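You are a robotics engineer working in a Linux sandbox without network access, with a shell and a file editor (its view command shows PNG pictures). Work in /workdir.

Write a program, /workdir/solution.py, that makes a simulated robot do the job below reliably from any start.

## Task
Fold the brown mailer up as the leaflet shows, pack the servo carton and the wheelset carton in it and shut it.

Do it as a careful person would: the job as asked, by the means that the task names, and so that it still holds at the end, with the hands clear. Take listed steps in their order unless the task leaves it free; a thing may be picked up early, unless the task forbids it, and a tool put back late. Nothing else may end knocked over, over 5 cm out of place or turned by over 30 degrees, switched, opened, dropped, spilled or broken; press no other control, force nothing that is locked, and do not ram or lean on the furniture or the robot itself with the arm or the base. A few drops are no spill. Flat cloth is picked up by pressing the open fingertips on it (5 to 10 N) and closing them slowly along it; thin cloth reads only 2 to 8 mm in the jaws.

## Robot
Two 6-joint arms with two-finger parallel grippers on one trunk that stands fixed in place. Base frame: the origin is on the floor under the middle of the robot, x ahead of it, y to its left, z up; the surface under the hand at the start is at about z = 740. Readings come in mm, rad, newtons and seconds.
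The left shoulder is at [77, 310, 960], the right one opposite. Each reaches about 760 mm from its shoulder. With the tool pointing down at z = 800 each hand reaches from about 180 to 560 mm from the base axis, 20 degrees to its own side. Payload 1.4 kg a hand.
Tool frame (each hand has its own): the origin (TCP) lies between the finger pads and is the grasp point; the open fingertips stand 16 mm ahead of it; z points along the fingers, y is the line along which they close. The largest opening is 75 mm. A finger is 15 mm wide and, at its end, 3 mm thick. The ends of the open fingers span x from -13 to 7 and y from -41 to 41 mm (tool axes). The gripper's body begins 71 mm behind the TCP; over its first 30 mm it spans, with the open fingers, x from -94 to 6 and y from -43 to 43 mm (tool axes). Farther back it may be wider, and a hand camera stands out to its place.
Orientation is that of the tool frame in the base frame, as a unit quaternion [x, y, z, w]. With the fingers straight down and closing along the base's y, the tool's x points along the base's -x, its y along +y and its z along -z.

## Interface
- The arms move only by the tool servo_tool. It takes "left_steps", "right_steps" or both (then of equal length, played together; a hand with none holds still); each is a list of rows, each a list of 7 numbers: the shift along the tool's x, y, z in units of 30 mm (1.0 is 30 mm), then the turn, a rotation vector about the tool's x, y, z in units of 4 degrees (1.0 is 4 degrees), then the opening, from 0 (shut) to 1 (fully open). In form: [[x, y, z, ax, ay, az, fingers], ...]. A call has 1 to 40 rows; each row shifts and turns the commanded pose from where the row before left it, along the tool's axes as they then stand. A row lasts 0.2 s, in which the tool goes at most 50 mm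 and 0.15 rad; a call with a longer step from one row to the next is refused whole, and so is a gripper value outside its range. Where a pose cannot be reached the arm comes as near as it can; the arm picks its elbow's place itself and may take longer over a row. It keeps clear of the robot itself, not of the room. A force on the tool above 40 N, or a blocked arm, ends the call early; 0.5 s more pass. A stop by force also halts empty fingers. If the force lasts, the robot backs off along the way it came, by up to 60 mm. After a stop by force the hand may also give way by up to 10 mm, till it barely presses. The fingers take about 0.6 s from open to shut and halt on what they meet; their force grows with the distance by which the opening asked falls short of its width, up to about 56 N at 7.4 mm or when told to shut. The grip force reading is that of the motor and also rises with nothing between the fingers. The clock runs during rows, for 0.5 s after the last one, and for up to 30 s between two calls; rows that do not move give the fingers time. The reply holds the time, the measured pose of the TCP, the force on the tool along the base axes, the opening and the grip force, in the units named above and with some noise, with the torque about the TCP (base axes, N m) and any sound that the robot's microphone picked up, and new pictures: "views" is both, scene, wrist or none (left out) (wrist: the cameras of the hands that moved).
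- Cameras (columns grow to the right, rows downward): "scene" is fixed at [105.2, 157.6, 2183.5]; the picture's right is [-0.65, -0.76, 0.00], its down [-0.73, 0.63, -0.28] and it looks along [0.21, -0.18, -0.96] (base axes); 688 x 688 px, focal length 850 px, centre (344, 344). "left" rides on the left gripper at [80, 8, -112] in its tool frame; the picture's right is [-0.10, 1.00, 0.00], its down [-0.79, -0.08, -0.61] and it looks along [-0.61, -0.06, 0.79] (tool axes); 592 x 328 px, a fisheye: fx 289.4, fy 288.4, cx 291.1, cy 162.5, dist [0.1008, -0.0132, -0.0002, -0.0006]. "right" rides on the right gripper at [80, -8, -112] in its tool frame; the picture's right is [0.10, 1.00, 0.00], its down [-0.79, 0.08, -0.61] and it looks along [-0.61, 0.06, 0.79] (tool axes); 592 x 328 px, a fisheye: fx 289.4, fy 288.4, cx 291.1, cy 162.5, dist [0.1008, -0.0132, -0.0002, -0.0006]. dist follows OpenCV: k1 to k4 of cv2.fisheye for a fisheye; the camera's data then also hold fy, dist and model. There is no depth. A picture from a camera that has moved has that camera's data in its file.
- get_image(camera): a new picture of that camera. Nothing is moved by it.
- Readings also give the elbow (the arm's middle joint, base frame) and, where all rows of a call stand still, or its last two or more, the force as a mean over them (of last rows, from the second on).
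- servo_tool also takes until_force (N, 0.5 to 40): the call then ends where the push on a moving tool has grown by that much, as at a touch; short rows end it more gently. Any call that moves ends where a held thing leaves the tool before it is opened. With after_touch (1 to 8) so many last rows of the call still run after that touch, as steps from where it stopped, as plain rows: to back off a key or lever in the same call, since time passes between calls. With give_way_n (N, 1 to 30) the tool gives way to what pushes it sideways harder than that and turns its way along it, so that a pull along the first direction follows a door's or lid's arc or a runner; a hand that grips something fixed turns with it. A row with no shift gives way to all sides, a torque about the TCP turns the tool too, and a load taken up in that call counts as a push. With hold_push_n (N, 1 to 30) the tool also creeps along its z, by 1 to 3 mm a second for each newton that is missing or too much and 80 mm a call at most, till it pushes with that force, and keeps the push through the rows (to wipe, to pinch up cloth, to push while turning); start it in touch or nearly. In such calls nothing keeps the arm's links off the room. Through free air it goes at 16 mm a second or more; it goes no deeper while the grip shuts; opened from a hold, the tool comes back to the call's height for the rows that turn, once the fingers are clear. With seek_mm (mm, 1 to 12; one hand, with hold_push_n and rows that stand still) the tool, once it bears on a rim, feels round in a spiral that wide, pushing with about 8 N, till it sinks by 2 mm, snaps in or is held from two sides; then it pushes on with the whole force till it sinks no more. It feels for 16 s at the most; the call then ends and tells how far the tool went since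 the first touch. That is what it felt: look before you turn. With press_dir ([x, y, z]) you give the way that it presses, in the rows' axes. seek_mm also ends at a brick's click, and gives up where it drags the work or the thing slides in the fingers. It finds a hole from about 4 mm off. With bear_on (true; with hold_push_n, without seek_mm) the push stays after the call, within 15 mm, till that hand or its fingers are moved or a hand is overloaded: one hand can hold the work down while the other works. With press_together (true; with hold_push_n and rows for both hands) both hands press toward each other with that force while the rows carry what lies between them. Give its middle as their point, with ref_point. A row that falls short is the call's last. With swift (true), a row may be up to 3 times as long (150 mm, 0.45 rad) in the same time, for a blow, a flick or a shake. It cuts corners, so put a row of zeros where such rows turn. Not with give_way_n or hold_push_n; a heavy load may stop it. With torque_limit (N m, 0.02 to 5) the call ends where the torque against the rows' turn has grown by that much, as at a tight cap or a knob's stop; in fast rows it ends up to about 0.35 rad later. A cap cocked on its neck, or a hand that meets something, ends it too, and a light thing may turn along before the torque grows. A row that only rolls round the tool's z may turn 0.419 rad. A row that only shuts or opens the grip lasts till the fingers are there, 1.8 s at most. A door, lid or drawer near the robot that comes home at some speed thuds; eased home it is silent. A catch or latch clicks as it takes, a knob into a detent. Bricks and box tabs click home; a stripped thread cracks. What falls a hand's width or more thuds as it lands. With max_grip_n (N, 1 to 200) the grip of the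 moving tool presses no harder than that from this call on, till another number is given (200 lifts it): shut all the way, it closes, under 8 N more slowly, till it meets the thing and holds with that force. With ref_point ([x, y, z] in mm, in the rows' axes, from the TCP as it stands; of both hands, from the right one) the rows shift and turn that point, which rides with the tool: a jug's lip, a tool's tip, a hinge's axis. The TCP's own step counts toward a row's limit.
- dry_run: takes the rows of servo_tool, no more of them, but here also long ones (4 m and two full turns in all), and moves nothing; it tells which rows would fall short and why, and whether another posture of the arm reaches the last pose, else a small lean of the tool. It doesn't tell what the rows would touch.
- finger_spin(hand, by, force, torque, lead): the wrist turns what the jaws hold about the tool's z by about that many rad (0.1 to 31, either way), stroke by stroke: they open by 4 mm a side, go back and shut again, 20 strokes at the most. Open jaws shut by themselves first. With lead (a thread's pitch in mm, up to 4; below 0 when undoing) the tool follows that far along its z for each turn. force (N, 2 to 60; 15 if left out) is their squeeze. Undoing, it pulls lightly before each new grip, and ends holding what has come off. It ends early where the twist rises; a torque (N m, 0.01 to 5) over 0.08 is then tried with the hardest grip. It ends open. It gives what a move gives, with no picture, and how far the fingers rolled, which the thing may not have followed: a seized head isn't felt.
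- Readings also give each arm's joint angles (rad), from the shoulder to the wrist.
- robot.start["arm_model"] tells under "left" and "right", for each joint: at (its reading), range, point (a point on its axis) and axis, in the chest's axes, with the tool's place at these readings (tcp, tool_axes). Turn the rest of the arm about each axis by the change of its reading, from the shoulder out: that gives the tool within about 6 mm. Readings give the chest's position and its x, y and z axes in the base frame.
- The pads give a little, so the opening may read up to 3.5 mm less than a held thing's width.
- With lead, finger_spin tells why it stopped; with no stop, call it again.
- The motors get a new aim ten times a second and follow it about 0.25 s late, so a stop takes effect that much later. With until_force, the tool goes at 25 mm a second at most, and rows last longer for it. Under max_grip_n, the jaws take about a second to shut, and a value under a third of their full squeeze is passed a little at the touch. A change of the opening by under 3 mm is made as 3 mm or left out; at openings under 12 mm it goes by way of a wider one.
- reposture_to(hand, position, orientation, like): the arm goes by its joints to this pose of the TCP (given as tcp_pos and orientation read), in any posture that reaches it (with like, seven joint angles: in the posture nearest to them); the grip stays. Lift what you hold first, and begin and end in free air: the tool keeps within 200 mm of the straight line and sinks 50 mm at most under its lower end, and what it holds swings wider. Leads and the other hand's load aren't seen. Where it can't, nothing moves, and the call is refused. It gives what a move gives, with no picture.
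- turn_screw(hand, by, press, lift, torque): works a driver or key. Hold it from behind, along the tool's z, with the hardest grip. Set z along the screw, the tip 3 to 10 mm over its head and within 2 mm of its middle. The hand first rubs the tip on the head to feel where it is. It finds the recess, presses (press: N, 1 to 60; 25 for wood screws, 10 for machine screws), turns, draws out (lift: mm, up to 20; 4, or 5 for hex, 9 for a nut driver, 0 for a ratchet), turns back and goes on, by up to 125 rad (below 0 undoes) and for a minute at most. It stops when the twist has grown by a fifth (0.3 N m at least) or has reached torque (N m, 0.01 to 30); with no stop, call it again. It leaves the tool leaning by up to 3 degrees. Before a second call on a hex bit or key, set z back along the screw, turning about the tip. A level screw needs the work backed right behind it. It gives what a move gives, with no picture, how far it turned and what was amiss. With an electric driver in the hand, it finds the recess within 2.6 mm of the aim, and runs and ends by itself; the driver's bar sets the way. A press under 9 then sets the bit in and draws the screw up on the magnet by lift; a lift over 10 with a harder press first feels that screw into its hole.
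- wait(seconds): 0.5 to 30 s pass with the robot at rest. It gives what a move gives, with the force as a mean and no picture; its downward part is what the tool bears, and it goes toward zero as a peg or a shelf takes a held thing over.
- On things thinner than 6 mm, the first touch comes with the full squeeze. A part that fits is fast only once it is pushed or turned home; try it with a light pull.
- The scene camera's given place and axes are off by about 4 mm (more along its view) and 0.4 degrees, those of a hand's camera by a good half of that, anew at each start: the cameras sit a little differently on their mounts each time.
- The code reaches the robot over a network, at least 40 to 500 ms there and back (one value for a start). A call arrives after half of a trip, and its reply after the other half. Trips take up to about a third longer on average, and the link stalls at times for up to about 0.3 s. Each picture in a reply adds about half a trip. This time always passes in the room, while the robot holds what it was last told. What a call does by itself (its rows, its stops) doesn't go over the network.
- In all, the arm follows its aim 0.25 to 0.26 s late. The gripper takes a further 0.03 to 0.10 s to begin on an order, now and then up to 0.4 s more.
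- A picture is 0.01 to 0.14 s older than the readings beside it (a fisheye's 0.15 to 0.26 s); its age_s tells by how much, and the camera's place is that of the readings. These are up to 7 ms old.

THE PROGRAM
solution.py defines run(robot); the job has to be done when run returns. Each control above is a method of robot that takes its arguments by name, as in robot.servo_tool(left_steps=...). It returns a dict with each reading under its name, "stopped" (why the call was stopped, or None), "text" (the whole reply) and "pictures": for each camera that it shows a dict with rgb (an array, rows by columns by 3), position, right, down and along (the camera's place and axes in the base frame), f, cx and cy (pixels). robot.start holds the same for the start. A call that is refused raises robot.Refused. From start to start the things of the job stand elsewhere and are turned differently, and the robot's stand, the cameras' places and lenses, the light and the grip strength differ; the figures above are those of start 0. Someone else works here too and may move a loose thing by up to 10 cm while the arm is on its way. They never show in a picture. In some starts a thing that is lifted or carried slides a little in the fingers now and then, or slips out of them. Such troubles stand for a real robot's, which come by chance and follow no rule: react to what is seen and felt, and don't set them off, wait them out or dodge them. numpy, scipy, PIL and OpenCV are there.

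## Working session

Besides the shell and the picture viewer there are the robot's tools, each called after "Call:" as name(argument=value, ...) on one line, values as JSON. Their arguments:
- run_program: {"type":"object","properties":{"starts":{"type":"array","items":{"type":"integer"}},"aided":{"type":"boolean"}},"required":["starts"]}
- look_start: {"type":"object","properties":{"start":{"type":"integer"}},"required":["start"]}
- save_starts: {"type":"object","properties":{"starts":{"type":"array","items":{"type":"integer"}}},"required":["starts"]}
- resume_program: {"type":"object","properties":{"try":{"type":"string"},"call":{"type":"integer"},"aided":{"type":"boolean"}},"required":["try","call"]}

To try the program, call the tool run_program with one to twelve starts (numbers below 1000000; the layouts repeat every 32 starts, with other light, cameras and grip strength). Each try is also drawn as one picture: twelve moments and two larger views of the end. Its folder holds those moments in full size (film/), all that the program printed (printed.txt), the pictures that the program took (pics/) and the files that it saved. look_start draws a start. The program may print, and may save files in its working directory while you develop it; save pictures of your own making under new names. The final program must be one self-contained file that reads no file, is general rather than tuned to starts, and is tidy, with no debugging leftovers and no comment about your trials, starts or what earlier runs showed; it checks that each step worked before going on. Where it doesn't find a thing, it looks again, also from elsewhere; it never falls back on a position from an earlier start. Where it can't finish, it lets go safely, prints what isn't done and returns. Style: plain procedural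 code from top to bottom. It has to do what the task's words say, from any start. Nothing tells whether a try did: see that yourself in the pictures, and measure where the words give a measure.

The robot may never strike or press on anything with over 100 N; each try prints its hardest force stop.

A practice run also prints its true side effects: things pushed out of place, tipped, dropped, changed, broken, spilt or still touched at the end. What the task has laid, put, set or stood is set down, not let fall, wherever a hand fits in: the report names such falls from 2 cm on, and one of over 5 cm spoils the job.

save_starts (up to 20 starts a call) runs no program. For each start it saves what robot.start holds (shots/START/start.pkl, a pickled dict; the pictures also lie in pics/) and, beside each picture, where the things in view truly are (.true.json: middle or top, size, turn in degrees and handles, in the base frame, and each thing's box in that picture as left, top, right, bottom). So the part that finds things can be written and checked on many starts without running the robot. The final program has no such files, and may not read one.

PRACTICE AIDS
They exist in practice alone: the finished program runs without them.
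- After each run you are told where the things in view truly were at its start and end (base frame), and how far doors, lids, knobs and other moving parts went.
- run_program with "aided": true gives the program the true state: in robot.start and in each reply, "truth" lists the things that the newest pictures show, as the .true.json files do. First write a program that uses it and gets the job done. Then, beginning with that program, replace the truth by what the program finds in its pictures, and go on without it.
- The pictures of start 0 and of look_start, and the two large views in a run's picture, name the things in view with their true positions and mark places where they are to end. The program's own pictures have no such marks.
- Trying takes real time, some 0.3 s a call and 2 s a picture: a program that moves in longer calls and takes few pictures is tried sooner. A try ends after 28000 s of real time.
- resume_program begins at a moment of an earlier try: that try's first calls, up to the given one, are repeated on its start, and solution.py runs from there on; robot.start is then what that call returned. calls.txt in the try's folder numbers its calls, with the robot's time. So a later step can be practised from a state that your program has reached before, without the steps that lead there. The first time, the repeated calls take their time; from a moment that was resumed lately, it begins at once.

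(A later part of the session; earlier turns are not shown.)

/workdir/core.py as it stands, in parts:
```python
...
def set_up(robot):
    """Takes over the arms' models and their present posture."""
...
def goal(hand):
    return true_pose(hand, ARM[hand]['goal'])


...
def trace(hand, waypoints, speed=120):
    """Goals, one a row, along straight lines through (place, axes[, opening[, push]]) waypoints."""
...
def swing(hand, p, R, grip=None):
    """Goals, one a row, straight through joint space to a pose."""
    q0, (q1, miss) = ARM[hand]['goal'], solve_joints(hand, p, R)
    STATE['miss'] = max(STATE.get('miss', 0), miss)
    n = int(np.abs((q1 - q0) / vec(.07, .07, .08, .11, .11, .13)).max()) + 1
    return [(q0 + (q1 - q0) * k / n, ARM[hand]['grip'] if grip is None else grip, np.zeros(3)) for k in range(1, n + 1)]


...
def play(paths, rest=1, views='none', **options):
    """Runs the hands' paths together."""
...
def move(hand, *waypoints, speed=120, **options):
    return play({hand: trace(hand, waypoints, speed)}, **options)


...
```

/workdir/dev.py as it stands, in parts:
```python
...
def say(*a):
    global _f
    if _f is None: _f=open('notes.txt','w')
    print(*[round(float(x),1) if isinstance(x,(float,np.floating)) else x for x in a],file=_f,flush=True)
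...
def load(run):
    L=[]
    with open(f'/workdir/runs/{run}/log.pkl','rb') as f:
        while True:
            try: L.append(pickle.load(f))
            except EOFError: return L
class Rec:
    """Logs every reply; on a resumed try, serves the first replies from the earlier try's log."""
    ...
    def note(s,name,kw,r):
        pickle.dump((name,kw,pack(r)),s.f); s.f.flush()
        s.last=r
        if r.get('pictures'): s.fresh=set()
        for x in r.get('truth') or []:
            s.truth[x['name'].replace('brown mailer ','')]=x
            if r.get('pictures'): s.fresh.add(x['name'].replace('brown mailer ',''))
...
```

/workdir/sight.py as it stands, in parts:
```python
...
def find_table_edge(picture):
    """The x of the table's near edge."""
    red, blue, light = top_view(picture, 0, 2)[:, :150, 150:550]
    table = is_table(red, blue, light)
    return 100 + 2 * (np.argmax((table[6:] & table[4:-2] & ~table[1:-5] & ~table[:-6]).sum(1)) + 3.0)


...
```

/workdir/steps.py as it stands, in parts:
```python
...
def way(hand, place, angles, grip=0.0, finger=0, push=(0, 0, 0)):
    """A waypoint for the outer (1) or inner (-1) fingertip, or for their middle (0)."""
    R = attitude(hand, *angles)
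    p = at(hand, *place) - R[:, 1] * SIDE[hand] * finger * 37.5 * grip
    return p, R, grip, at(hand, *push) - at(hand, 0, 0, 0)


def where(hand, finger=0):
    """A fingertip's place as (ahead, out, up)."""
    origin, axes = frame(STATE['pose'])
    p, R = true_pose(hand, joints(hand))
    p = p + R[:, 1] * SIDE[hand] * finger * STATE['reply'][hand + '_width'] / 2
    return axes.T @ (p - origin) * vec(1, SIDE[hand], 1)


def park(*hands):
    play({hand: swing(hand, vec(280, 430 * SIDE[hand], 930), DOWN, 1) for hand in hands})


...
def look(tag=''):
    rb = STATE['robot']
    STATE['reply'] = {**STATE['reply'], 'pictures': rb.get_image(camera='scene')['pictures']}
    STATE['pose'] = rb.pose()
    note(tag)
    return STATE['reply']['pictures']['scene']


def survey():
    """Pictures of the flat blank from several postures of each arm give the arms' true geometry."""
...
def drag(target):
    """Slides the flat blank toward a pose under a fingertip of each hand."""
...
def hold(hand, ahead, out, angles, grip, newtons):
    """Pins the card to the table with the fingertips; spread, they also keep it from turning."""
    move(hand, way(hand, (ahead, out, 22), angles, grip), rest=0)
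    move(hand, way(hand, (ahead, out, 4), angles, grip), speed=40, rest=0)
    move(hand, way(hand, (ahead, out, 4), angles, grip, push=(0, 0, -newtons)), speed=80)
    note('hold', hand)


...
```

```bash
cd /workdir; cat sight.py; cat col.py; cat mock.py off.py nt.sh sheet.py an.py tab2.py; ls runs; ls shots/15; cat runs/021_start15/notes.txt | tail -30
```

```text
from core import *

# ---------------------------------------------------------------- finding things

CARTONS = {'servo carton': vec(72, 44, 20), 'wheelset carton': vec(80, 38, 19)}


def table_colour(picture, layers):
    X, Y = np.mgrid[340:700:8, -460:460:8]
    uv = project(picture, scene_camera(picture), np.dstack([X, Y, X * 0 + TABLE]).reshape(-1, 3))
    samples = np.stack([map_coordinates(layer, uv.T[::-1], order=0, cval=np.nan) for layer in layers], 1)
    samples = samples[np.isfinite(samples).all(1)]
    greenest = samples[samples[:, 0] < np.percentile(samples[:, 0], 65)]
    return np.median(greenest, 0)


def top_view(picture, height, step):
    """The scene's colours, less the table's, on a level grid; rows run along x from 100, columns along y from -700."""
    layers = colours(picture)
    X, Y = np.mgrid[100:860:step, -700:700:step]
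    uv = project(picture, scene_camera(picture), np.dstack([X, Y, X * 0 + TABLE + height])).astype('f4')
    tones = np.dstack(layers) - table_colour(picture, layers).astype('f4')
    return cv2.remap(tones, uv[..., 0], uv[..., 1], cv2.INTER_LINEAR, borderValue=(9, 9, 9)).transpose(2, 0, 1)


def is_card(red, blue):
    return (np.abs(red - .25) < .13) & (np.abs(blue + .23) < .16)


def is_table(red, blue, light):
    return (np.abs(red) < .07) & (np.abs(blue) < .1) & (np.abs(light + .3) < .55)


def find_blank(picture):
    """Rough pose of the flat blank and the share of it that shows."""
    red, blue, light = top_view(picture, 3, 5)
    card = is_card(red, blue).astype('f4')
    evidence = cv2.copyMakeBorder(card - is_table(red, blue, light), 40, 40, 40, 40, cv2.BORDER_CONSTANT, value=0)
    best = (0, None)
    for angle in range(-180, 180, 4):
        shape = np.zeros((127, 127), 'f4')
        cv2.fillPoly(shape, [np.int32(np.round((OUTLINE @ rz(angle)[:2, :2].T)[:, ::-1] / 5 + 63))], 1)
        pattern = 2 * shape - cv2.dilate(shape, np.ones((7, 7)))
        _, score, _, (column, row) = cv2.minMaxLoc(cv2.matchTemplate(evidence, pattern / np.abs(pattern).sum(), cv2.TM_CCORR))
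        if score > best[0]:
            best = score, vec(100 + 5 * (row + 23), -700 + 5 * (column + 23), angle)
    return best[::-1]


def find_table_edge(picture):
    """The x of the table's near edge."""
    red, blue, light = top_view(picture, 0, 2)[:, :150, 150:550]
    table = is_table(red, blue, light)
    return 100 + 2 * (np.argmax((table[6:] & table[4:-2] & ~table[1:-5] & ~table[:-6]).sum(1)) + 3.0)


def find_carton(picture, name):
    """Pose of a carton that lies flat, or None."""
    size = CARTONS[name]
    red, blue, light = top_view(picture, size[2] * .6, 1.5)
    mask = (blue > .2) & (blue < 2) & (red < -.03) if name == 'servo carton' else (blue < -.5) & (red < .36)
    mask = cv2.morphologyEx(mask.astype('u1'), cv2.MORPH_CLOSE, np.ones((7, 7)))
    mask = cv2.morphologyEx(mask, cv2.MORPH_OPEN, np.ones((3, 3)))
    best = (16, None)
    for contour in cv2.findContours(mask, cv2.RETR_EXTERNAL, cv2.CHAIN_APPROX_NONE)[0]:
        corners = cv2.boxPoints(cv2.minAreaRect(contour))[:, ::-1] * 1.5 + [100, -700]
        long, short = sorted(np.diff(corners[:3], axis=0), key=np.linalg.norm, reverse=True)
        misfit = (abs(np.linalg.norm(long) - size[0] - 2) + abs(np.linalg.norm(short) - size[1] - 2)
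                  + 30 * abs(1 - cv2.contourArea(contour) * 2.25 / (np.linalg.norm(long) * np.linalg.norm(short) + 1)))
        if misfit < best[0]:
            best = misfit, vec(*corners.mean(0), wrap(np.degrees(np.arctan2(long[1], long[0])), 180))
    return best[1]
"""Offline clearance between the grippers, the table and the card."""
from core import *
import steps
def cloud(hand,grip):
    parts={}
    for f,nm in ((1,'outer'),(-1,'inner')):
        P=[]
        for z in np.r_[16:-71:-3.]:
            back=np.interp(z,[-71,-55,-35,16],[-90,-90,-50,-4]); th=np.interp(z,[-71,-60,-27,-7,16],[25,25,13,6.5,2])
            for x in np.linspace(back,8,max(3,int((8-back)/6))):
                for y in (0,th): P.append((x,f*SIDE[hand]*(37.5*grip+y),z))
        P=np.array(P); parts[nm+'-tip']=P[P[:,2]>0]; parts[nm]=P[P[:,2]<=0]
    box=lambda a,b:np.stack(np.meshgrid(*[np.linspace(l,h,int((h-l)/8)+2) for l,h in zip(a,b)]),-1).reshape(-1,3)
    parts['body']=np.vstack([box((-94,-43,-101),(6,43,-71)),box((-80,-35,-200),(-8,35,-101))])
    parts['cam']=np.vstack([box((62,-28,-140),(105,28,-98)),box((0,-20,-135),(70,20,-110))])
    return parts
def world(hand,w):
    o,A=frame(STATE['pose']); p,R,g=w[:3]
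    return {k:((P-TIP)@R.T+p-o)@A for k,P in cloud(hand,g).items()}
def dist(P,name,placed):
    R,t=placed[name]; Q=(P-t)@R; poly=PANELS[name][3]
    a=poly[None]; b=np.roll(poly,-1,0)[None]; q=Q[:,None,:2]
    s=np.clip(((q-a)*(b-a)).sum(-1)/((b-a)**2).sum(-1),0,1); d=np.linalg.norm(q-a-s[...,None]*(b-a),axis=-1).min(1)
    cross=((a[...,1]>q[...,1])!=(b[...,1]>q[...,1]))&(q[...,0]<a[...,0]+(q[...,1]-a[...,1])*(b-a)[...,0]/((b-a)[...,1]+1e-9))
    d[cross.sum(1)%2==1]=0
    return np.hypot(d,np.maximum(np.abs(Q[:,2]-1.5)-1.5,0)).min()
def ab(n): return ''.join(w[0] for w in n.split()).upper() if ' ' in n else n
def check(ws,folds,lim=8,tag=''):
    placed=fold_up(folds); out=[]; W={h:world(h,w) for h,w in ws.items()}
    for h,parts in W.items():
        q,m=solve_joints(h,*ws[h][:2]); o=[]
        if m>.5: o.append(f'MISS{m:.0f}')
        for k,P in parts.items():
            near=[f'{ab(n)}{d:.0f}' for n in PANELS if (d:=dist(P,n,placed))<lim]
            if P[:,2].min()<lim: near.append(f'T{P[:,2].min():.0f}')
            if near: o.append(k+':'+','.join(near))
        out.append(h[0]+str(np.degrees(q).round().astype(int).tolist())+' '+' '.join(o))
    if len(W)==2:
        from scipy.spatial import cKDTree
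        A,B=[np.vstack(list(p.values())) for p in W.values()]
        out.append(f'hands{cKDTree(A).query(B)[0].min():.0f}')
    print(tag,' | '.join(out))
def draw(scenes,name='v/a.png',size=400):
    rows=[]
    for ws,folds in scenes:
        placed=fold_up(folds); ims=[]
        for V in (np.array([[0,-1,0],[-1,0,0],[0,0,1.]]),np.array([[0,-1,0],[0,0,-1],[-1,0,0.]]),np.array([[1,0,0],[0,0,-1],[0,-1,0.]])):
            im=np.full((size*3//4,size,3),255,'u1'); s=size/520; c=np.array([size/2,size*(.45 if V[1,0] else .7)])
            f=lambda P:np.int32((P@V.T)[:,:2]*s+c)
            for h,w in ws.items():
                for k,P in world(h,w).items(): cv2.polylines(im,[cv2.convexHull(f(P))],1,(200,0,0) if h=='left' else (0,0,200),1)
            for n,(R,t) in placed.items():
                cv2.polylines(im,[f(np.c_[PANELS[n][3],np.full(len(PANELS[n][3]),1.5)]@R.T+t)],1,(0,120,0),1)
            ims.append(im)
        rows.append(np.hstack(ims))
    cv2.imwrite(name,np.vstack(rows))
def start(X=380):
    import mock
    set_up(mock.Mock()); STATE['pose']=vec(X,0,0)
def F(**k):
    names={ab(n):n for n in PANELS}; out={}
    for a,v in k.items():
        for b in ([a] if a in names else ['L'+a,'R'+a]): out[names[b]]=v
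    return out
def inside(Q,poly):
    a=poly[None]; b=np.roll(poly,-1,0)[None]; q=Q[:,None,:2]
    return (((a[...,1]>q[...,1])!=(b[...,1]>q[...,1]))&(q[...,0]<a[...,0]+(q[...,1]-a[...,1])*(b-a)[...,0]/((b-a)[...,1]+1e-9))).sum(1)%2==1
def pen(hand,w,folds,names):
    """How far the hand reaches through each panel from its outer face."""
    P=np.vstack(list(world(hand,w).values())); placed=fold_up(folds); out={}
    for n in PANELS:
        if ab(n) in names:
            R,t=placed[n]; Q=(P-t)@R; m=inside(Q,PANELS[n][3])&(Q[:,2]<70)
            out[ab(n)]=round(float(Q[m,2].max())) if m.any() else None
    out['T']=round(float(P[:,2].min()))
    q,m=solve_joints(hand,*w[:2]); out['q']=np.degrees(q).round().astype(int).tolist()+([f'MISS{m:.0f}'] if m>.5 else [])
    return out
import pickle,numpy as np,core,dev
from core import *
class Mock:
    """Kinematic stand-in: the joints are where the goals are."""
    class Refused(Exception): pass
    def __init__(s,start=10,pose=(385,0,0)):
        s.start=pickle.load(open(f'/workdir/shots/{start}/start.pkl','rb')); s.n=0; s.p=np.array(pose,float); s.t=0; s.truth={}
    def reply(s):
        r=dict(s.start); s.n+=1; r['stopped']=None; r['t']=s.t
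        for h in SIDE:
            q=np.zeros(7); q[JOINTS]=ARM[h]['goal']; r[h+'_joint angles']=q; r[h+'_width']=75*ARM[h]['grip']
        return r
    def servo_tool(s,**k): s.t+=.2*max(len(v) for n,v in k.items() if 'steps' in n)+.8; return s.reply()
    def wait(s,**k): s.t+=k['seconds']; return s.reply()
    def get_image(s,**k): return {'pictures':s.reply()['pictures']}
    def angles(s): return ''
    def pose(s): return STATE.get('pose',s.p)
import os,sys,mock,solution,dev
os.makedirs('/tmp/off',exist_ok=True); os.chdir('/tmp/off')
import steps
m=mock.Mock(10,(float(sys.argv[1]) if len(sys.argv)>1 else 385,0,0))
steps.survey=solution.survey=lambda:None
solution.run(m)
print(''.join(l for l in open('notes.txt') if 'MISS' in l or len(sys.argv)>2)); print('t',m.t)
#!/bin/bash
# nt.sh run-prefix from-call
for d in runs/$1*; do echo "== $d"; awk -v f=${2:-0} '{n=($1=="!!"||$1==">>")?($1=="!!"?$3:$2):$1; if(n+0>0) last=n+0; if(last>=f) print}' $d/notes.txt | sed 's/  */ /g; s/\[ /[/g; s/ \]/]/g' | cut -c1-200; done
import sys,dev,cv2,numpy as np,core
# usage: sheet.py run first last [cams] [cols]
run=sys.argv[1];a=int(sys.argv[2]);b=int(sys.argv[3]);cams=sys.argv[4] if len(sys.argv)>4 else 'slr';cols=int(sys.argv[5]) if len(sys.argv)>5 else 4
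pick=[int(x) for x in sys.argv[6].split(',')] if len(sys.argv)>6 else None
L=dev.load(run);T=[]
W=1600//cols;H=W*3//4 if 's' in cams else W*328//592
for n,(name,kw,r) in enumerate(L):
    if not a<=n<=b or (pick and n not in pick): continue
    for k,p in dev.unpack(r).get('pictures',{}).items():
        if k[0] not in cams: continue
        im=p['rgb'][...,::-1].copy()
        if k=='scene':
            c=core.project(p,core.camera_of(p),np.array([400,0,780.]));c2=core.project(p,core.camera_of(p),np.array([500,0,780.]))
            s=W/np.linalg.norm(c2-c)/5.6; ang=np.degrees(np.arctan2(*(c2-c)[::-1]))+90
            M=cv2.getRotationMatrix2D(tuple(c),ang,s);M[:,2]+=np.array([W/2,H*.58])-c
            im=cv2.warpAffine(im,M,(W,H),flags=cv2.INTER_CUBIC)
        else:
            im=cv2.resize(im,(W,W*328//592),interpolation=cv2.INTER_AREA if W<592 else cv2.INTER_CUBIC); im=np.vstack([im,np.zeros((H-len(im),W,3),'u1')])
        im=np.uint8(255*(im/255.)**.8)
        cv2.putText(im,f'{n}{k[0]}',(3,18),0,.6,(0,0,255),2);T.append(im)
T+=[T[0]*0]*(-len(T)%cols)
cv2.imwrite('v/a.png',np.vstack([np.hstack(T[i:i+cols]) for i in range(0,len(T),cols)]))
import sys,dev,core,numpy as np
from core import *
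run=sys.argv[1]; L=dev.load(run)
for n in map(int,sys.argv[2:]):
    name,kw,r=L[n]
    print(n,name,r['t'],{k:np.array(v) for k,v in r.items() if k.endswith(('tcp_pos','contact_force'))})
    for k,v in kw.items():
        if 'steps' in k: print(k); print(np.round(np.array(v)*[30,30,30,4,4,4,75],1))
import pickle,cv2,numpy as np,core
from core import *
T=[]
for k in range(32):
    st=pickle.load(open(f'shots/{k}/start.pkl','rb')); p=st['pictures']['scene']; cam=camera_of(p)
    X,Y=np.meshgrid(np.arange(100,800,4.),np.arange(520,-520,-4.),indexing='ij'); X=X[::-1]
    uv=project(p,cam,np.stack([X,Y,X*0+740],-1)).astype('f4')
    im=cv2.remap(p['rgb'][...,::-1],uv[...,0],uv[...,1],cv2.INTER_LINEAR)
    for x in (200,300,400): cv2.line(im,(0,int((796-x)/4)),(25,int((796-x)/4)),(0,0,255),1); cv2.line(im,(125,int((796-x)/4)),(135,int((796-x)/4)),(0,0,255),1)
    cv2.putText(im,str(k),(2,14),0,.5,(0,0,255),2); T.append(im)
T+=[T[0]*0]*4
cv2.imwrite('v/a.png',np.vstack([np.hstack(T[i:i+6]) for i in range(0,36,6)]))
003_start0
004_start0
004_start1
004_start10
004_start6
005_start10
006_start10
007_start10
008_start10
009_start10
010_start10
011_start10
012_start10
013_start10
013_start15
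013_start6
014_start10
014_start15
015_start10
015_start15
016_start15
017_start15
018_start15
018_start2
019_start15
020_start15
021_start15
pics
start.pkl
10 45 135 [466. -48. -12.] 
11 50 171 [466. -48. -12.]  MISS 6.2
12 56 190 [466. -48. -12.] 
13 62 167 [466. -48. -12.] 
cal [463.5 -48.8 -12.1] [0.7, 4.5, 1.8, 3.2, 1.9, 3.8, 5.7, 2.0, 5.5, 2.8, 4.2]
15 67  [466. -48. -12.] 
edge 318.0
19 75 down l [-24.2  80.3   2. ] F [-1.2  0.9  7.4] f [-0.8  1.2 -2.1]
19 75 down r [-5.8 87.2  3.2] F [-0.8 -0.   9.7] f [ 0.1  0.3 -3.6]
short [ 2.3 -3.3  0. ] [ 0.6 -3.  -0. ]
short [ 1.9 -2.7  0. ] [ 0.6 -2.8 -0. ]
23 80 dragged [411. -25.  -3.] 
26 83 down l [-16.1  85.5   3. ] F [-0.6 -1.   9.4] f [ 0.4  0.1 -5.1]
26 83 down r [-11.7  87.8   3.7] F [-1.3  1.9 10.3] f [ 0.4 -0.4 -4.8]
short [-3.6 -1.2 -0. ] [-1.3 -1.9  0. ]
29 87 dragged [407. -27.  -1.] 
34 95 hold r [12.2 62.7  2.6] F [-2.3  0.8 21. ] f [  0.    0.  -15.1]
35 95 held [408. -26.  -1.] 
36 98 down l [-132.8   55.7  -12.2] F [-3.4  1.5 11.5] f [ 1.7 -1.8 -3.1]
37 100 edge l [-114.7   52.1  -11.2] F [-10.8   4.6   5.3] f [ 7.3 -1.6 -5.7]
38 101 peel 4 l [-113.2   52.9   -6.5] F [-4.7  1.3 -5.6] f [ 5.7 -0.9 -1.6] [409. -26.  -2.] FW=4.2
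39 102 peel 8 l [-111.6   54.4   -2.6] F [-5.7  3.2 -6.6] f [ 4.9 -0.6  1.4] [410. -25.  -2.] FW=7.6
40 103 peel 12 l [-110.5   55.1   -0.1] F [-6.1  1.9 -6.8] f [ 4.7 -0.4  3. ] [411. -25.  -3.] FW=9.8
41 104 peel 20 l [-106.9   57.4    7.1] F [-5.5  2.4 -7.4] f [3.6 0.1 3.8] [412. -24.  -4.] FW=15.9
42 106 peel 32 l [-99.6  61.5  17. ] F [-5.7  2.3 -7. ] f [2.5 0.  5.3] [415. -23.  -5.] FW=25.6
43 107 peel 44 l [-94.2  63.   23.8] F [-6.4  0.7 -5.7] f [ 3.1 -0.3  2.7] [416. -23.  -6.] FW=32.5
44 109 peel 56 l [-90.2  64.3  28.4] F [-5.6  0.7 -4.6] f [3.1 0.1 2.3] [417. -22.  -6.] FW=37.4
45 110 peel 68 l [-85.3  64.2  33.5] F [-9.1  4.5  0.1] f [4.  0.  0.9] [417. -22.  -6.] FW=43.5
46 112 peel 92 l [-81.3  69.   26. ] F [-9.3  3.6  1.4] f [3.8 0.7 1.3] [418. -22.  -7.] FW=45.0
47 115 back l [-131.7   51.5   23.9] F [ 2.8 -3.2 -1.6] f [ 0.7 -0.4 -1.7] [418. -22.  -7.] FW=21.7
```

View /workdir/start0/pics/000_scene.png

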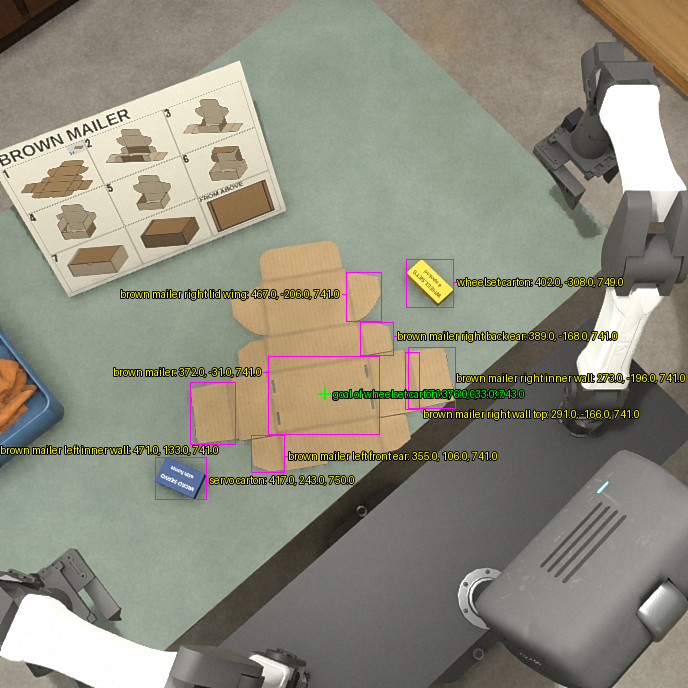

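```bash
cd /workdir; cat exp.py; python3 - <<'E'
import dev
L=dev.load('021_start15')
for x in L[46][2]['truth'][:6]: print(x)
print(L[46][2]['text'][:1500])
E
ls runs/012_start10; cat runs/012_start10/printed.txt | head -60 | cut -c1-220
```

```text
from core import *
from dev import say, Rec
def park(hand): return swing(hand, vec(280, 430*SIDE[hand], 930), DOWN, 1)
def look(tag=''):
    rb=STATE['robot']; r=rb.get_image(camera='scene'); say(rb.n,tag,'|',rb.pose(),rb.angles()); return r['pictures']['scene']
def W(pose,p): o,A=frame(pose); return o+A@p
def rep(h,tag=''):
    rb=STATE['robot']; o,A=frame(STATE['pose'])
    say(rb.n,tag,h,'tip',A.T@(tip(h)-o),'err',A.T@(tip(h)-goal(h)[0]),'F',A.T@STATE['reply'][h+'_contact_force'],'miss',STATE.pop('miss',0))
def prepare(robot,target):
    set_up(robot)
    play({h:park(h) for h in SIDE})
    look('start'); pose=STATE['pose']=robot.pose()
    h='right' if pose[1]<0 else 'left'
    c=vec(0,20,0); t=wrap(target[2]-pose[2])
    R=rz(-30*SIDE[h]-t/2)@DOWN
    play({h:swing(h,W(pose,c)+[0,0,80],R)})
    move(h,(W(pose,c)+[0,0,-22],R),speed=60); rep(h,'press')
    move(h,(W(target,c)+[0,0,-22],rz(t)@R),speed=60); rep(h,'drag')
    move(h,(W(target,c)+[0,0,100],rz(t)@R)); play({h:park(h)})
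    pic=look('dragged'); pose=robot.pose()
    add_view('scene',pic,pose,0)
    for h in SIDE:
        s=SIDE[h]
        for yaw,head,tilt,d in ((-40,0,0,260),(-130,-40,25,230),(-20,-130,35,220),(60,-40,30,230),(-70,30,35,240)):
            R=rz(head*s)@ry(-tilt)@rz((yaw-head)*s)@DOWN
            c=W(pose,vec(-20*s,20,0)); p=c+R@vec(-30,0,0)+[0,0,d-130]
            play({h:swing(h,p,R)},rest=2,views='wrist')
            say(robot.n,h,add_view(h,STATE['reply']['pictures'][h],pose,0),STATE.pop('miss'))
        play({h:park(h)})
    pose=STATE['pose']=calibrate([pose])[0]
    say('cal',pose,[round(float(v['misfit']),1) for v in STATE['views']])
    for h in SIDE: say(ARM[h]['errors']/np.where(SPREAD<1,.001,1))
    return pose

def unit(v): v=np.array(v,float); return v/np.linalg.norm(v)
def M(p): return W(STATE['pose'],np.array(p,float))
def MA(): return frame(STATE['pose'])[1]
def inM(p): o,A=frame(STATE['pose']); return A.T@(p-o)
def pad(h,side,r=None):
    r=r or STATE['reply']; p,R=true_pose(h,joints(h,r)); return p+R@vec(0,side*r[h+'_width']/2,0)
def wforce(h):
    """force on the tip from the wrist joints' deflection (includes friction)"""
    q=np.array(STATE['reply'][h+'_joint angles'])[JOINTS]
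    return (ARM[h]['aim']-q)*1000
def unload(h,share=.7):
    arm=ARM[h]; q=joints(h); p,R=true_pose(h,q); q2,_=solve_joints(h,p+[0,0,1],R,q)
    s=np.clip((q2-q)/.001,-1,1)*share
    arm.update(goal=q,sense=s,trim=np.zeros(6),push=np.zeros(3))
    return play({h:stay(h)},rest=0)
{'name': 'brown mailer', 'centre': [418.0, -22.0, 741.0], 'size': [176.0, 108.0, 3.0], 'yaw': -97.0, 'tilt': 0, 'foot_top_z': [740.0, 743.0]}
{'name': 'servo carton', 'centre': [497.0, 254.0, 750.0], 'size': [72.0, 44.0, 20.0], 'yaw': 159.0, 'tilt': 0, 'foot_top_z': [740.0, 760.0]}
{'name': 'brown mailer inside', 'top': [422.0, -22.0, 743.0], 'size': [132.0, 81.0], 'yaw': -97.0}
{'name': 'wheelset carton', 'centre': [537.0, -374.0, 749.0], 'size': [80.0, 38.0, 19.0], 'yaw': 172.0, 'tilt': 0, 'foot_top_z': [740.0, 759.0]}
{'name': 'brown mailer right outer wall', 'centre': [403.0, -142.0, 742.0], 'moves': 'turns', 'axis': [-0.99, 0.12, 0.0], 'pivot': [407.0, -109.0, 741.0], 'now': 0.0, 'shut_open': [90.0, 0.0]}
{'name': 'brown mailer left front ear', 'centre': [356.0, 96.0, 763.0], 'handles': [[361.0, 113.0, 761.0]], 'moves': 'turns', 'axis': [0.7, -0.09, -0.71], 'pivot': [352.0, 72.0, 765.0], 'now': 0.0, 'shut_open': [90.0, 0.0]}
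t: 112.4
left_tcp_pos: [351.6, 42.4, 791.7]
left_orientation: [0.733, 0.647, -0.022, 0.209]
left_contact_force: [-9.2, 3.8, 1.4]
left_torque: [-0.05, -0.05, -0.01]
left_width: 45.5
left_grip_force: 2.3
left_joint angles: [0.782, 0.442, 0.0, 2.133, 0.15, 1.503, -0.897]
left_elbow: [154.0, 205.8, 1199.0]
right_tcp_pos: [425.3, -93.4, 755.9]
right_orientation: [0.67, -0.669, -0.223, -0.232]
right_contact_force: [0.1, -1.1, 19.8]
right_torque: [0.04, -0.11, -0.35]
right_width: 60.5
right_grip_force: 0.0
right_joint angles: [0.368, 0.695, 0.0, 1.895, 0.269, 0.97, -1.117]
right_elbow: [236.0, -231.9, 1162.9]
left joints allow a turn about the tool's z of: [1.047, -3.142]
chest position: [-0.3, -0.0, 960.1]
chest axes: [[1.0, 0.0, 0.0004], [0.0, 1.0, 0.0], [-0.0004, 0.0, 1.0]]
calls.txt
film
film.png
log.pkl
notes.txt
pics
printed.txt
solution.py
```

```bash
cd /workdir; cat runs/012_start10/solution.py; sed 's/  */ /g' runs/012_start10/notes.txt | tail -32 | cut -c1-170; echo; cat runs/011_start10/solution.py | tail -32;  sed 's/  */ /g' runs/011_start10/notes.txt | tail -25 | cut -c1-170
```

```text
import sys; sys.path.insert(0,'/workdir')
from exp import *
def run(robot):
    robot=Rec(robot,'011_start10',67)
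    pose=prepare(robot,vec(380,0,-90))
    o,A=frame(pose)
    h='left'; R=rz(-70)@ry(-40)@DOWN
    play({h:swing(h,M((-30,0,60)),R,0)}); move(h,(M((-30,0,15)),R)); move(h,(M((-30,0,-3)),R),speed=40); rep(h,'hold')
    press(h,16); rep(h,'hold'); look(); STATE['pose']=robot.pose()
    h='right'
    def ori(b,g): return A@ry(b)@rx(g)@rz(90)@DOWN     # tool y = -x_m
    def tell(w,k={}):
        r=STATE['reply']
        say(robot.n,w,inM(pad(h,-1)),'F',A.T@r[h+'_contact_force'],'d',wforce(h),robot.angles() if 'views' in k else '',robot.pose(),STATE.pop('miss',0))
    def wp(x,z,b=10,g=20,f=(0,0),y=0,w=1): return (M((x,y,z))+ori(b,g)@vec(0,37.5*w,0),ori(b,g),w,A@vec(f[0],0,f[1]))
    play({h:swing(h,*wp(232,60)[:3])})
    V={'views':1}
    for top in (24,34):
        move(h,wp(232,8)); move(h,wp(232,-7),speed=30); tell('land')
        unload(h); tell('unload'); z=inM(pad(h,-1))[2]
        move(h,wp(221,z,f=(-6,-1)),speed=40); tell('push')
        x=221
        def arc_(a):
            a=np.radians(a); k=np.arange(1,4)*a; L=vec(65.3,6.7,64)
            return wp(x-136+L@np.cos(k),z+L@np.sin(k),f=(-6*np.cos(min(3*a,1.2)),1-2*np.sin(min(3*a,1.3))),b=10)
        move(h,*[arc_(b) for b in (1,2,3)],speed=20)
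        move(h,*[arc_(b) for b in np.linspace(3,20,6)[1:]],speed=25,views='both'); tell(20,V)
        move(h,*[arc_(b) for b in np.linspace(20,top,4)[1:]],speed=25,views='both'); tell(top,V)
        move(h,wp(200,95),wp(250,70),speed=60,views='scene'); tell('free',V)
        robot.wait(seconds=10); look('10 s')
        if robot.truth['right outer wall']['now']>4: break
    if robot.truth['right outer wall']['now']<4: return
    move(h,wp(260,70,b=50,g=0,w=0),wp(250,6,b=55,g=0,w=0),views='both'); tell('low',V)
    def on(a,r=50): a=np.radians(a); return wp(88+r*np.cos(a)+3*np.sin(a),max(6,1.5+r*np.sin(a)-3*np.cos(a)),b=55,g=0,w=0)
    for top in (45,60,90,110,130):
        move(h,*[on(a) for a in np.linspace(20,top,6)],speed=80,views='both'); tell(top,V)
        move(h,*[on(a) for a in np.linspace(top,10,6)],speed=80,views='scene'); tell('free',V)
        robot.wait(seconds=10); look('10 s')
    for top,hold in ((130,0),(130,0),(130,10),(130,30)):
        move(h,*[on(a) for a in np.linspace(50,top,6)],speed=120,views='scene'); tell(top,V)
        if hold: robot.wait(seconds=hold); look('held')
        move(h,*[on(a) for a in np.linspace(top,40,6)],speed=120,views='scene'); tell('free',V)
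    robot.wait(seconds=30); look('30 s')
    l='left'; R=rz(-70)@ry(-40)@DOWN
    move(l,(M((-30,0,40)),R),(M((-80,10,30)),R),(M((-80,10,10)),R)); move(l,(M((-80,10,-3)),R),speed=40); press(l,16); look()
    STATE['pose']=robot.pose()
    for top,hold in ((150,0),(170,0),(185,0),(185,10)):
        move(h,*[wp(88+50*np.cos(a),max(3+50*np.sin(a),3),b=55-max(np.degrees(a)-100,0)*.6,g=0,w=0,f=(-2*np.sin(a),3*min(np.cos(a),0))) for a in np.radians(np.linspace(60,top,8))],speed=120,views='both'); tell(top,V)
        if hold: robot.wait(seconds=hold); look('held')
        move(h,*[wp(88+50*np.cos(a),max(3+50*np.sin(a),3),b=55-max(np.degrees(a)-100,0)*.6,g=0,w=0) for a in np.radians(np.linspace(top,55,8))],speed=120,views='scene'); tell('free',V)
    robot.wait(seconds=30); look('30 s')
55 10 s | [399. -38. -68.] RIW=3.6 ROW=22.6 RWT=26.7
56 90 [99.7 -3.9 44.5] F [ 5.5 7.8 -3. ] d [ 16.5 -35.2 27.7 -25.1 -45.8 23. ] RIW=1.2 ROW=77.8 RWT=20.2 [399. -38. -68.] 0.0
57 free [143.1 2.5 12.3] F [-2.7 -5.9 3.5] d [ 5.1 29.5 -5.2 4.6 9. -10.8] RIW=1.6 ROW=28.8 RWT=21.5 [399. -38. -68.] 0.0
59 10 s | [399. -38. -68.] RIW=1.6 ROW=28.6 RWT=21.5
60 110 [79.4 -4.2 43.8] F [ 5.5 7.3 -1.7] d [ 13.1 -28.8 14.1 -19.2 -34.6 21.6] RIW=1.3 ROW=102.1 RWT=20.3 [399. -38. -68.] 0.0
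61 free [138.8 0.4 6.8] F [-6. -9.9 1.3] d [ -1.9 24.6 -23.4 20.8 13. -9.9] RIW=1.3 ROW=50.1 RWT=20.3 [399. -38. -68.] 0.0
63 10 s | [399. -38. -68.] RIW=1.3 ROW=50.1 RWT=20.3
64 130 [63.6 -5.6 34.8] F [ 5.1 6.3 -2.1] d [ 14.8 -35.2 14.7 -25.5 -30.1 18.1] RIW=1.3 ROW=125.3 RWT=20.3 [399. -38. -68.] 0.0
65 free [138.5 1.5 7.2] F [-5.5 -9.5 3.2] d [-3.9 11.5 4.7 1.7 13. -2.8] RIW=1.2 ROW=63.2 RWT=20.2 [399. -38. -68.] 0.0
67 10 s | [399. -38. -68.] RIW=1.2 ROW=63.2 RWT=20.2
68 130 [61.8 -7.3 35.8] F [ 4.6 7.5 -2.6] d [ 12.8 -33.2 8.7 -28.5 -25.1 16.1] RIW=1.2 ROW=126.4 RWT=20.2 [399. -38. -68.] 0.0
69 free [131.4 1.1 31.7] F [-5.2 -9.1 2.4] d [ 2.3 12.7 2.4 0.8 13. -2.9] RIW=1.2 ROW=67.2 RWT=20.1 [399. -38. -68.] 0.0
70 130 [62.1 -5.2 35.8] F [ 4.8 7.4 -2.4] d [ 12.8 -45.2 31.7 -42.5 -23.1 21.1] RIW=1.1 ROW=125.9 RWT=20.1 [399. -38. -68.] 0.0
71 free [131.4 0.2 31.5] F [-5.1 -9.5 1.6] d [ 2.3 26.7 -23.6 19.8 10. -9.9] RIW=1.1 ROW=69.7 RWT=20.0 [399. -38. -68.] 0.0
72 130 [61.1 -7.5 36.4] F [ 3.7 6.8 -1.3] d [ 11.8 -31.2 5.7 -27.5 -23.1 14.1] RIW=1.1 ROW=127.6 RWT=19.9 [399. -38. -68.] 0.0
74 held | [399. -38. -68.] RIW=1.1 ROW=127.8 RWT=19.9
75 free [130.3 -0. 28.8] F [-5.9 -9.7 1.9] d [ 0.3 20.7 -23.6 23.8 12. -5.9] RIW=1.1 ROW=75.0 RWT=19.9 [399. -38. -68.] 0.0
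76 130 [61.8 -7.5 36.1] F [ 4.1 6.9 -1.6] d [ 11.8 -38.2 19.7 -41.5 -28.1 20.1] RIW=1.1 ROW=126.1 RWT=19.9 [399. -38. -68.] 0.0
78 held | [399. -38. -68.] RIW=1.0 ROW=126.1 RWT=19.9
79 free [129. 0.1 31.8] F [-4.7 -9.3 3.1] d [ -2.7 31.7 -32.6 25.8 12. -9.9] RIW=1.0 ROW=75.0 RWT=19.9 [399. -38. -68.] 0.0
81 30 s | [399. -38. -68.] RIW=1.0 ROW=75.0 RWT=19.9
85 | [396. -35. -69.] RIW=1.0 ROW=74.1 RWT=19.9
86 150 [48. -7.3 31.9] F [2.9 6.1 3.8] d [ 21.6 6.8 1.9 -42. 22.8 15. ] RIW=1.0 ROW=140.6 RWT=19.8 [396. -35. -69.] 0.0
87 free [119.4 -0.6 41.9] F [-4.7 -8.5 2.7] d [ -2.6 18.7 -10.8 11.5 -3.7 -7.4] RIW=1.0 ROW=79.7 RWT=19.8 [396. -35. -69.] 0.0
88 170 [44. -8.9 33.2] F [ 3.1 -5.9 15.3] d [ 25.5 74.7 1.2 -105.5 37.8 20.3] RIW=1.0 ROW=141.9 RWT=19.8 [396. -35. -69.] 0.0
89 free [119.7 -1.7 42.6] F [-4.9 -9.1 1.4] d [ 0.4 27.7 -28.8 20.5 0.3 -9.4] RIW=1.0 ROW=82.4 RWT=19.8 [396. -35. -69.] 0.0
90 185 [44.4 -6.5 32.6] F [ 3. -2.2 19.3] d [ 15.5 88.4 15.5 -104.1 18.5 19.7] RIW=1.0 ROW=142.1 RWT=19.8 [396. -35. -69.] 0.0
91 free [119.4 -1.8 42.1] F [-4.3 -9.1 1.7] d [ 0.4 30.6 -36.7 28.4 1.3 -14.4] RIW=1.0 ROW=83.7 RWT=19.7 [396. -35. -69.] 0.0
92 185 [45.6 -7. 32.1] F [ 3.9 -6. 15.7] d [ 15.5 88.4 13.5 -104.1 12.5 19.7] RIW=1.0 ROW=141.9 RWT=19.7 [396. -35. -69.] 0.0
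94 held | [396. -35. -69.] RIW=1.0 ROW=141.8 RWT=19.7
95 free [118.6 -0.9 41.2] F [-3.5 -8.5 1.6] d [ -2.6 25.6 -28.7 27.4 0.3 -13.4] RIW=1.0 ROW=84.5 RWT=19.7 [396. -35. -69.] 0.0
97 30 s | [396. -35. -69.] RIW=0.9 ROW=84.5 RWT=19.7

    press(h,16); rep(h,'hold'); look(); STATE['pose']=robot.pose()
    h='right'
    def ori(b,g): return A@ry(b)@rx(g)@rz(90)@DOWN     # tool y = -x_m
    def tell(w,k={}):
        r=STATE['reply']
        say(robot.n,w,inM(pad(h,-1)),'F',A.T@r[h+'_contact_force'],'d',wforce(h),robot.angles() if 'views' in k else '',robot.pose(),STATE.pop('miss',0))
    def wp(x,z,b=10,g=20,f=(0,0),y=0,w=1): return (M((x,y,z))+ori(b,g)@vec(0,37.5*w,0),ori(b,g),w,A@vec(f[0],0,f[1]))
    play({h:swing(h,*wp(232,60)[:3])})
    V={'views':1}
    for top in (24,34):
        move(h,wp(232,8)); move(h,wp(232,-7),speed=30); tell('land')
        unload(h); tell('unload'); z=inM(pad(h,-1))[2]
        move(h,wp(221,z,f=(-6,-1)),speed=40); tell('push')
        x=221
        def arc_(a):
            a=np.radians(a); k=np.arange(1,4)*a; L=vec(65.3,6.7,64)
            return wp(x-136+L@np.cos(k),z+L@np.sin(k),f=(-6*np.cos(min(3*a,1.2)),1-2*np.sin(min(3*a,1.3))),b=10)
        move(h,*[arc_(b) for b in (1,2,3)],speed=20)
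        move(h,*[arc_(b) for b in np.linspace(3,20,6)[1:]],speed=25,views='both'); tell(20,V)
        move(h,*[arc_(b) for b in np.linspace(20,top,4)[1:]],speed=25,views='both'); tell(top,V)
        move(h,wp(200,95),wp(250,70),speed=60,views='scene'); tell('free',V)
        robot.wait(seconds=10); look('10 s')
        if robot.truth['right outer wall']['now']>4: break
    if robot.truth['right outer wall']['now']<4: return
    move(h,wp(260,70,b=50,g=0,w=0),wp(250,6,b=55,g=0,w=0),views='both'); tell('low',V)
    def on(a,r=50): a=np.radians(a); return wp(88+r*np.cos(a)+3*np.sin(a),max(6,1.5+r*np.sin(a)-3*np.cos(a)),b=55,g=0,w=0)
    for top in (45,60,90,110,130):
        move(h,*[on(a) for a in np.linspace(20,top,6)],speed=80,views='both'); tell(top,V)
        move(h,*[on(a) for a in np.linspace(top,10,6)],speed=80,views='scene'); tell('free',V)
        robot.wait(seconds=10); look('10 s')
    robot.wait(seconds=30); look('30 s')
    robot.wait(seconds=30); look('30 s')
38 land [232. -0.9 -1.2] F [ 1. -1.9 8.3] d [ 5.2 34. 17.2 -31.3 8.3 4.7] [399. -38. -68.] 0.0
39 unload [232.4 -1. -1. ] F [-0.5 -2.2 0.8] d [ 0.5 -13.6 -5.1 6.6 -1. 0.5] [399. -38. -68.] 0
40 push [218.2 0.2 -0.6] F [6.8 5.2 2.2] d [ 34.7 -8.7 21.2 29.6 -81.9 30.8] [399. -38. -68.] 0.0
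42 20 [175.1 1. 76.4] F [ 1.5 -0.3 -3. ] d [ 17. -25.7 -12.4 33.5 -3.3 24. ] RIW=12.5 ROW=20.6 RWT=34.7 [399. -38. -68.] 0.0
43 34 [125.2 -0.6 103.4] F [ 1.3 2.2 -1.5] d [ 16.2 -14.3 -14.5 17.8 -8.9 19.4] RIW=11.9 ROW=44.5 RWT=44.8 [399. -38. -68.] 0.0
44 free [251.9 -4.9 68.4] F [-1.9 -6.5 0.3] d [ 3.5 26.2 -29.5 -6.9 -7.7 -2.8] RIW=0.9 ROW=17.4 RWT=19.7 [399. -38. -68.] 0.0
46 10 s | [399. -38. -68.] RIW=0.9 ROW=17.4 RWT=19.7
47 low [251.2 -4.1 4.7] F [-4.3 -7.1 2.1] d [ 7.8 6. 9.4 -10.2 -15.9 -1.5] RIW=0.9 ROW=17.4 RWT=19.7 [399. -38. -68.] 13.8
48 45 [132.4 -4. 27.9] F [ 7.6 7.6 -3. ] d [ 18.6 -42.1 30.2 -24.2 -27. 20.6] RIW=0.9 ROW=37.2 RWT=19.5 [399. -38. -68.] 0.0
49 free [144.7 0.7 7.3] F [-0.6 -3.5 2.9] d [ 8.1 4.7 22.4 -20.7 4. 3.1] RIW=3.6 ROW=20.1 RWT=26.9 [399. -38. -68.] 0.0
51 10 s | [399. -38. -68.] RIW=4.3 ROW=18.1 RWT=28.5
52 60 [123.8 -3.7 33.9] F [ 5.8 7. -3.3] d [ 19. -39.7 21.5 -10.9 -34.1 20.7] RIW=1.3 ROW=46.4 RWT=20.2 [399. -38. -68.] 0.0
53 free [142.9 1.2 10.8] F [-4.1 -8. 4.3] d [ 3.1 24.6 -0.5 -6.3 2. -5.9] RIW=3.6 ROW=23.1 RWT=26.7 [399. -38. -68.] 0.0
55 10 s | [399. -38. -68.] RIW=3.6 ROW=22.6 RWT=26.7
56 90 [99.7 -3.9 44.5] F [ 5.5 7.8 -3. ] d [ 16.5 -35.2 27.7 -25.1 -45.8 23. ] RIW=1.2 ROW=77.8 RWT=20.2 [399. -38. -68.] 0.0
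57 free [143.1 2.5 12.3] F [-2.7 -5.9 3.5] d [ 5.1 29.5 -5.2 4.6 9. -10.8] RIW=1.6 ROW=28.8 RWT=21.5 [399. -38. -68.] 0.0
59 10 s | [399. -38. -68.] RIW=1.6 ROW=28.6 RWT=21.5
60 110 [79.4 -4.2 43.8] F [ 5.5 7.3 -1.7] d [ 13.1 -28.8 14.1 -19.2 -34.6 21.6] RIW=1.3 ROW=102.1 RWT=20.3 [399. -38. -68.] 0.0
61 free [138.8 0.4 6.8] F [-6. -9.9 1.3] d [ -1.9 24.6 -23.4 20.8 13. -9.9] RIW=1.3 ROW=50.1 RWT=20.3 [399. -38. -68.] 0.0
63 10 s | [399. -38. -68.] RIW=1.3 ROW=50.1 RWT=20.3
64 130 [63.6 -5.6 34.8] F [ 5.1 6.3 -2.1] d [ 14.8 -35.2 14.7 -25.5 -30.1 18.1] RIW=1.3 ROW=125.3 RWT=20.3 [399. -38. -68.] 0.0
65 free [138.5 1.5 7.2] F [-5.5 -9.5 3.2] d [-3.9 11.5 4.7 1.7 13. -2.8] RIW=1.2 ROW=63.2 RWT=20.2 [399. -38. -68.] 0.0
67 10 s | [399. -38. -68.] RIW=1.2 ROW=63.2 RWT=20.2
69 30 s | [399. -38. -68.] RIW=1.2 ROW=63.2 RWT=20.2
71 30 s | [399. -38. -68.] RIW=1.2 ROW=63.2 RWT=20.2
```

```bash
cd /workdir; cat > solution.py <<'E'
import sys; sys.path.insert(0,'/workdir')
from steps import *
from dev import Rec
def run(robot):
    robot=Rec(robot) if hasattr(robot,'dry_run') else robot
    set_up(robot); park('left','right'); look('start'); survey()
    STATE['edge']=find_table_edge(look()); say('edge',STATE['edge'])
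    target=vec(max(410,STATE['edge']+145),-20,0)
    for k in range(3):
        drag(target); look('dragged')
        if abs(STATE['pose'][2])<6 and abs(STATE['pose'][0]-target[0])<10: break
    play({h:trace(h,[(goal(h)[0]+[0,60*SIDE[h],50],goal(h)[1])]) for h in SIDE})
    hand,other='left','right'; out=26; grip=.4; pin=(10,30,90)
    play({other: swing(other, *way(other, (35, -out, 70), pin)[:3]), hand: swing(hand, *way(hand, (-128, out, 70), (-10,0,90),grip,-1)[:3])}, rest=0)
    hold(other,35,-out,pin,0,16)
    for tilt,lean,P,down,speed in ((-10,0,6,3,100),(0,0,6,3,100),(8,0,6,3,100),(-20,0,6,3,100),(-10,0,10,8,100),(0,0,10,8,100),(-20,0,10,8,100),(-10,20,6,3,100),(-10,0,6,3,20)):
        look(f'--- {tilt} {lean} {P} {down} {speed}'); A=(tilt,lean,90)
        move(hand,way(hand,(-126,out,16),A,grip,-1),rest=0)
        move(hand,way(hand,(-126,out,-3),A,grip,-1,(0,0,-down)),speed=30)
        low=where(hand,-1)[2]
        move(hand,way(hand,(-118,out,low-1),A,grip,-1,(2,0,-down)),way(hand,(-118,out,low-2),A,grip,-1,(P,0,-down)),speed=40,views='wrist'); note('edge',hand,-1)
        move(hand,way(hand,(-116,out,low+11),A,grip,-1,(P,0,1.5)),speed=speed*3 if speed>50 else speed,views='wrist',rest=0); note('up',hand,-1)
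        move(hand,way(hand,(-116,out,low+11),A,grip,-1,(P,0,1.5)),rest=8,views='wrist'); note('held',hand,-1)
        move(hand,way(hand,(-135,out,20),A,grip,-1))
E
python3 off.py 430
```

```text
t 123.39999999999999
```

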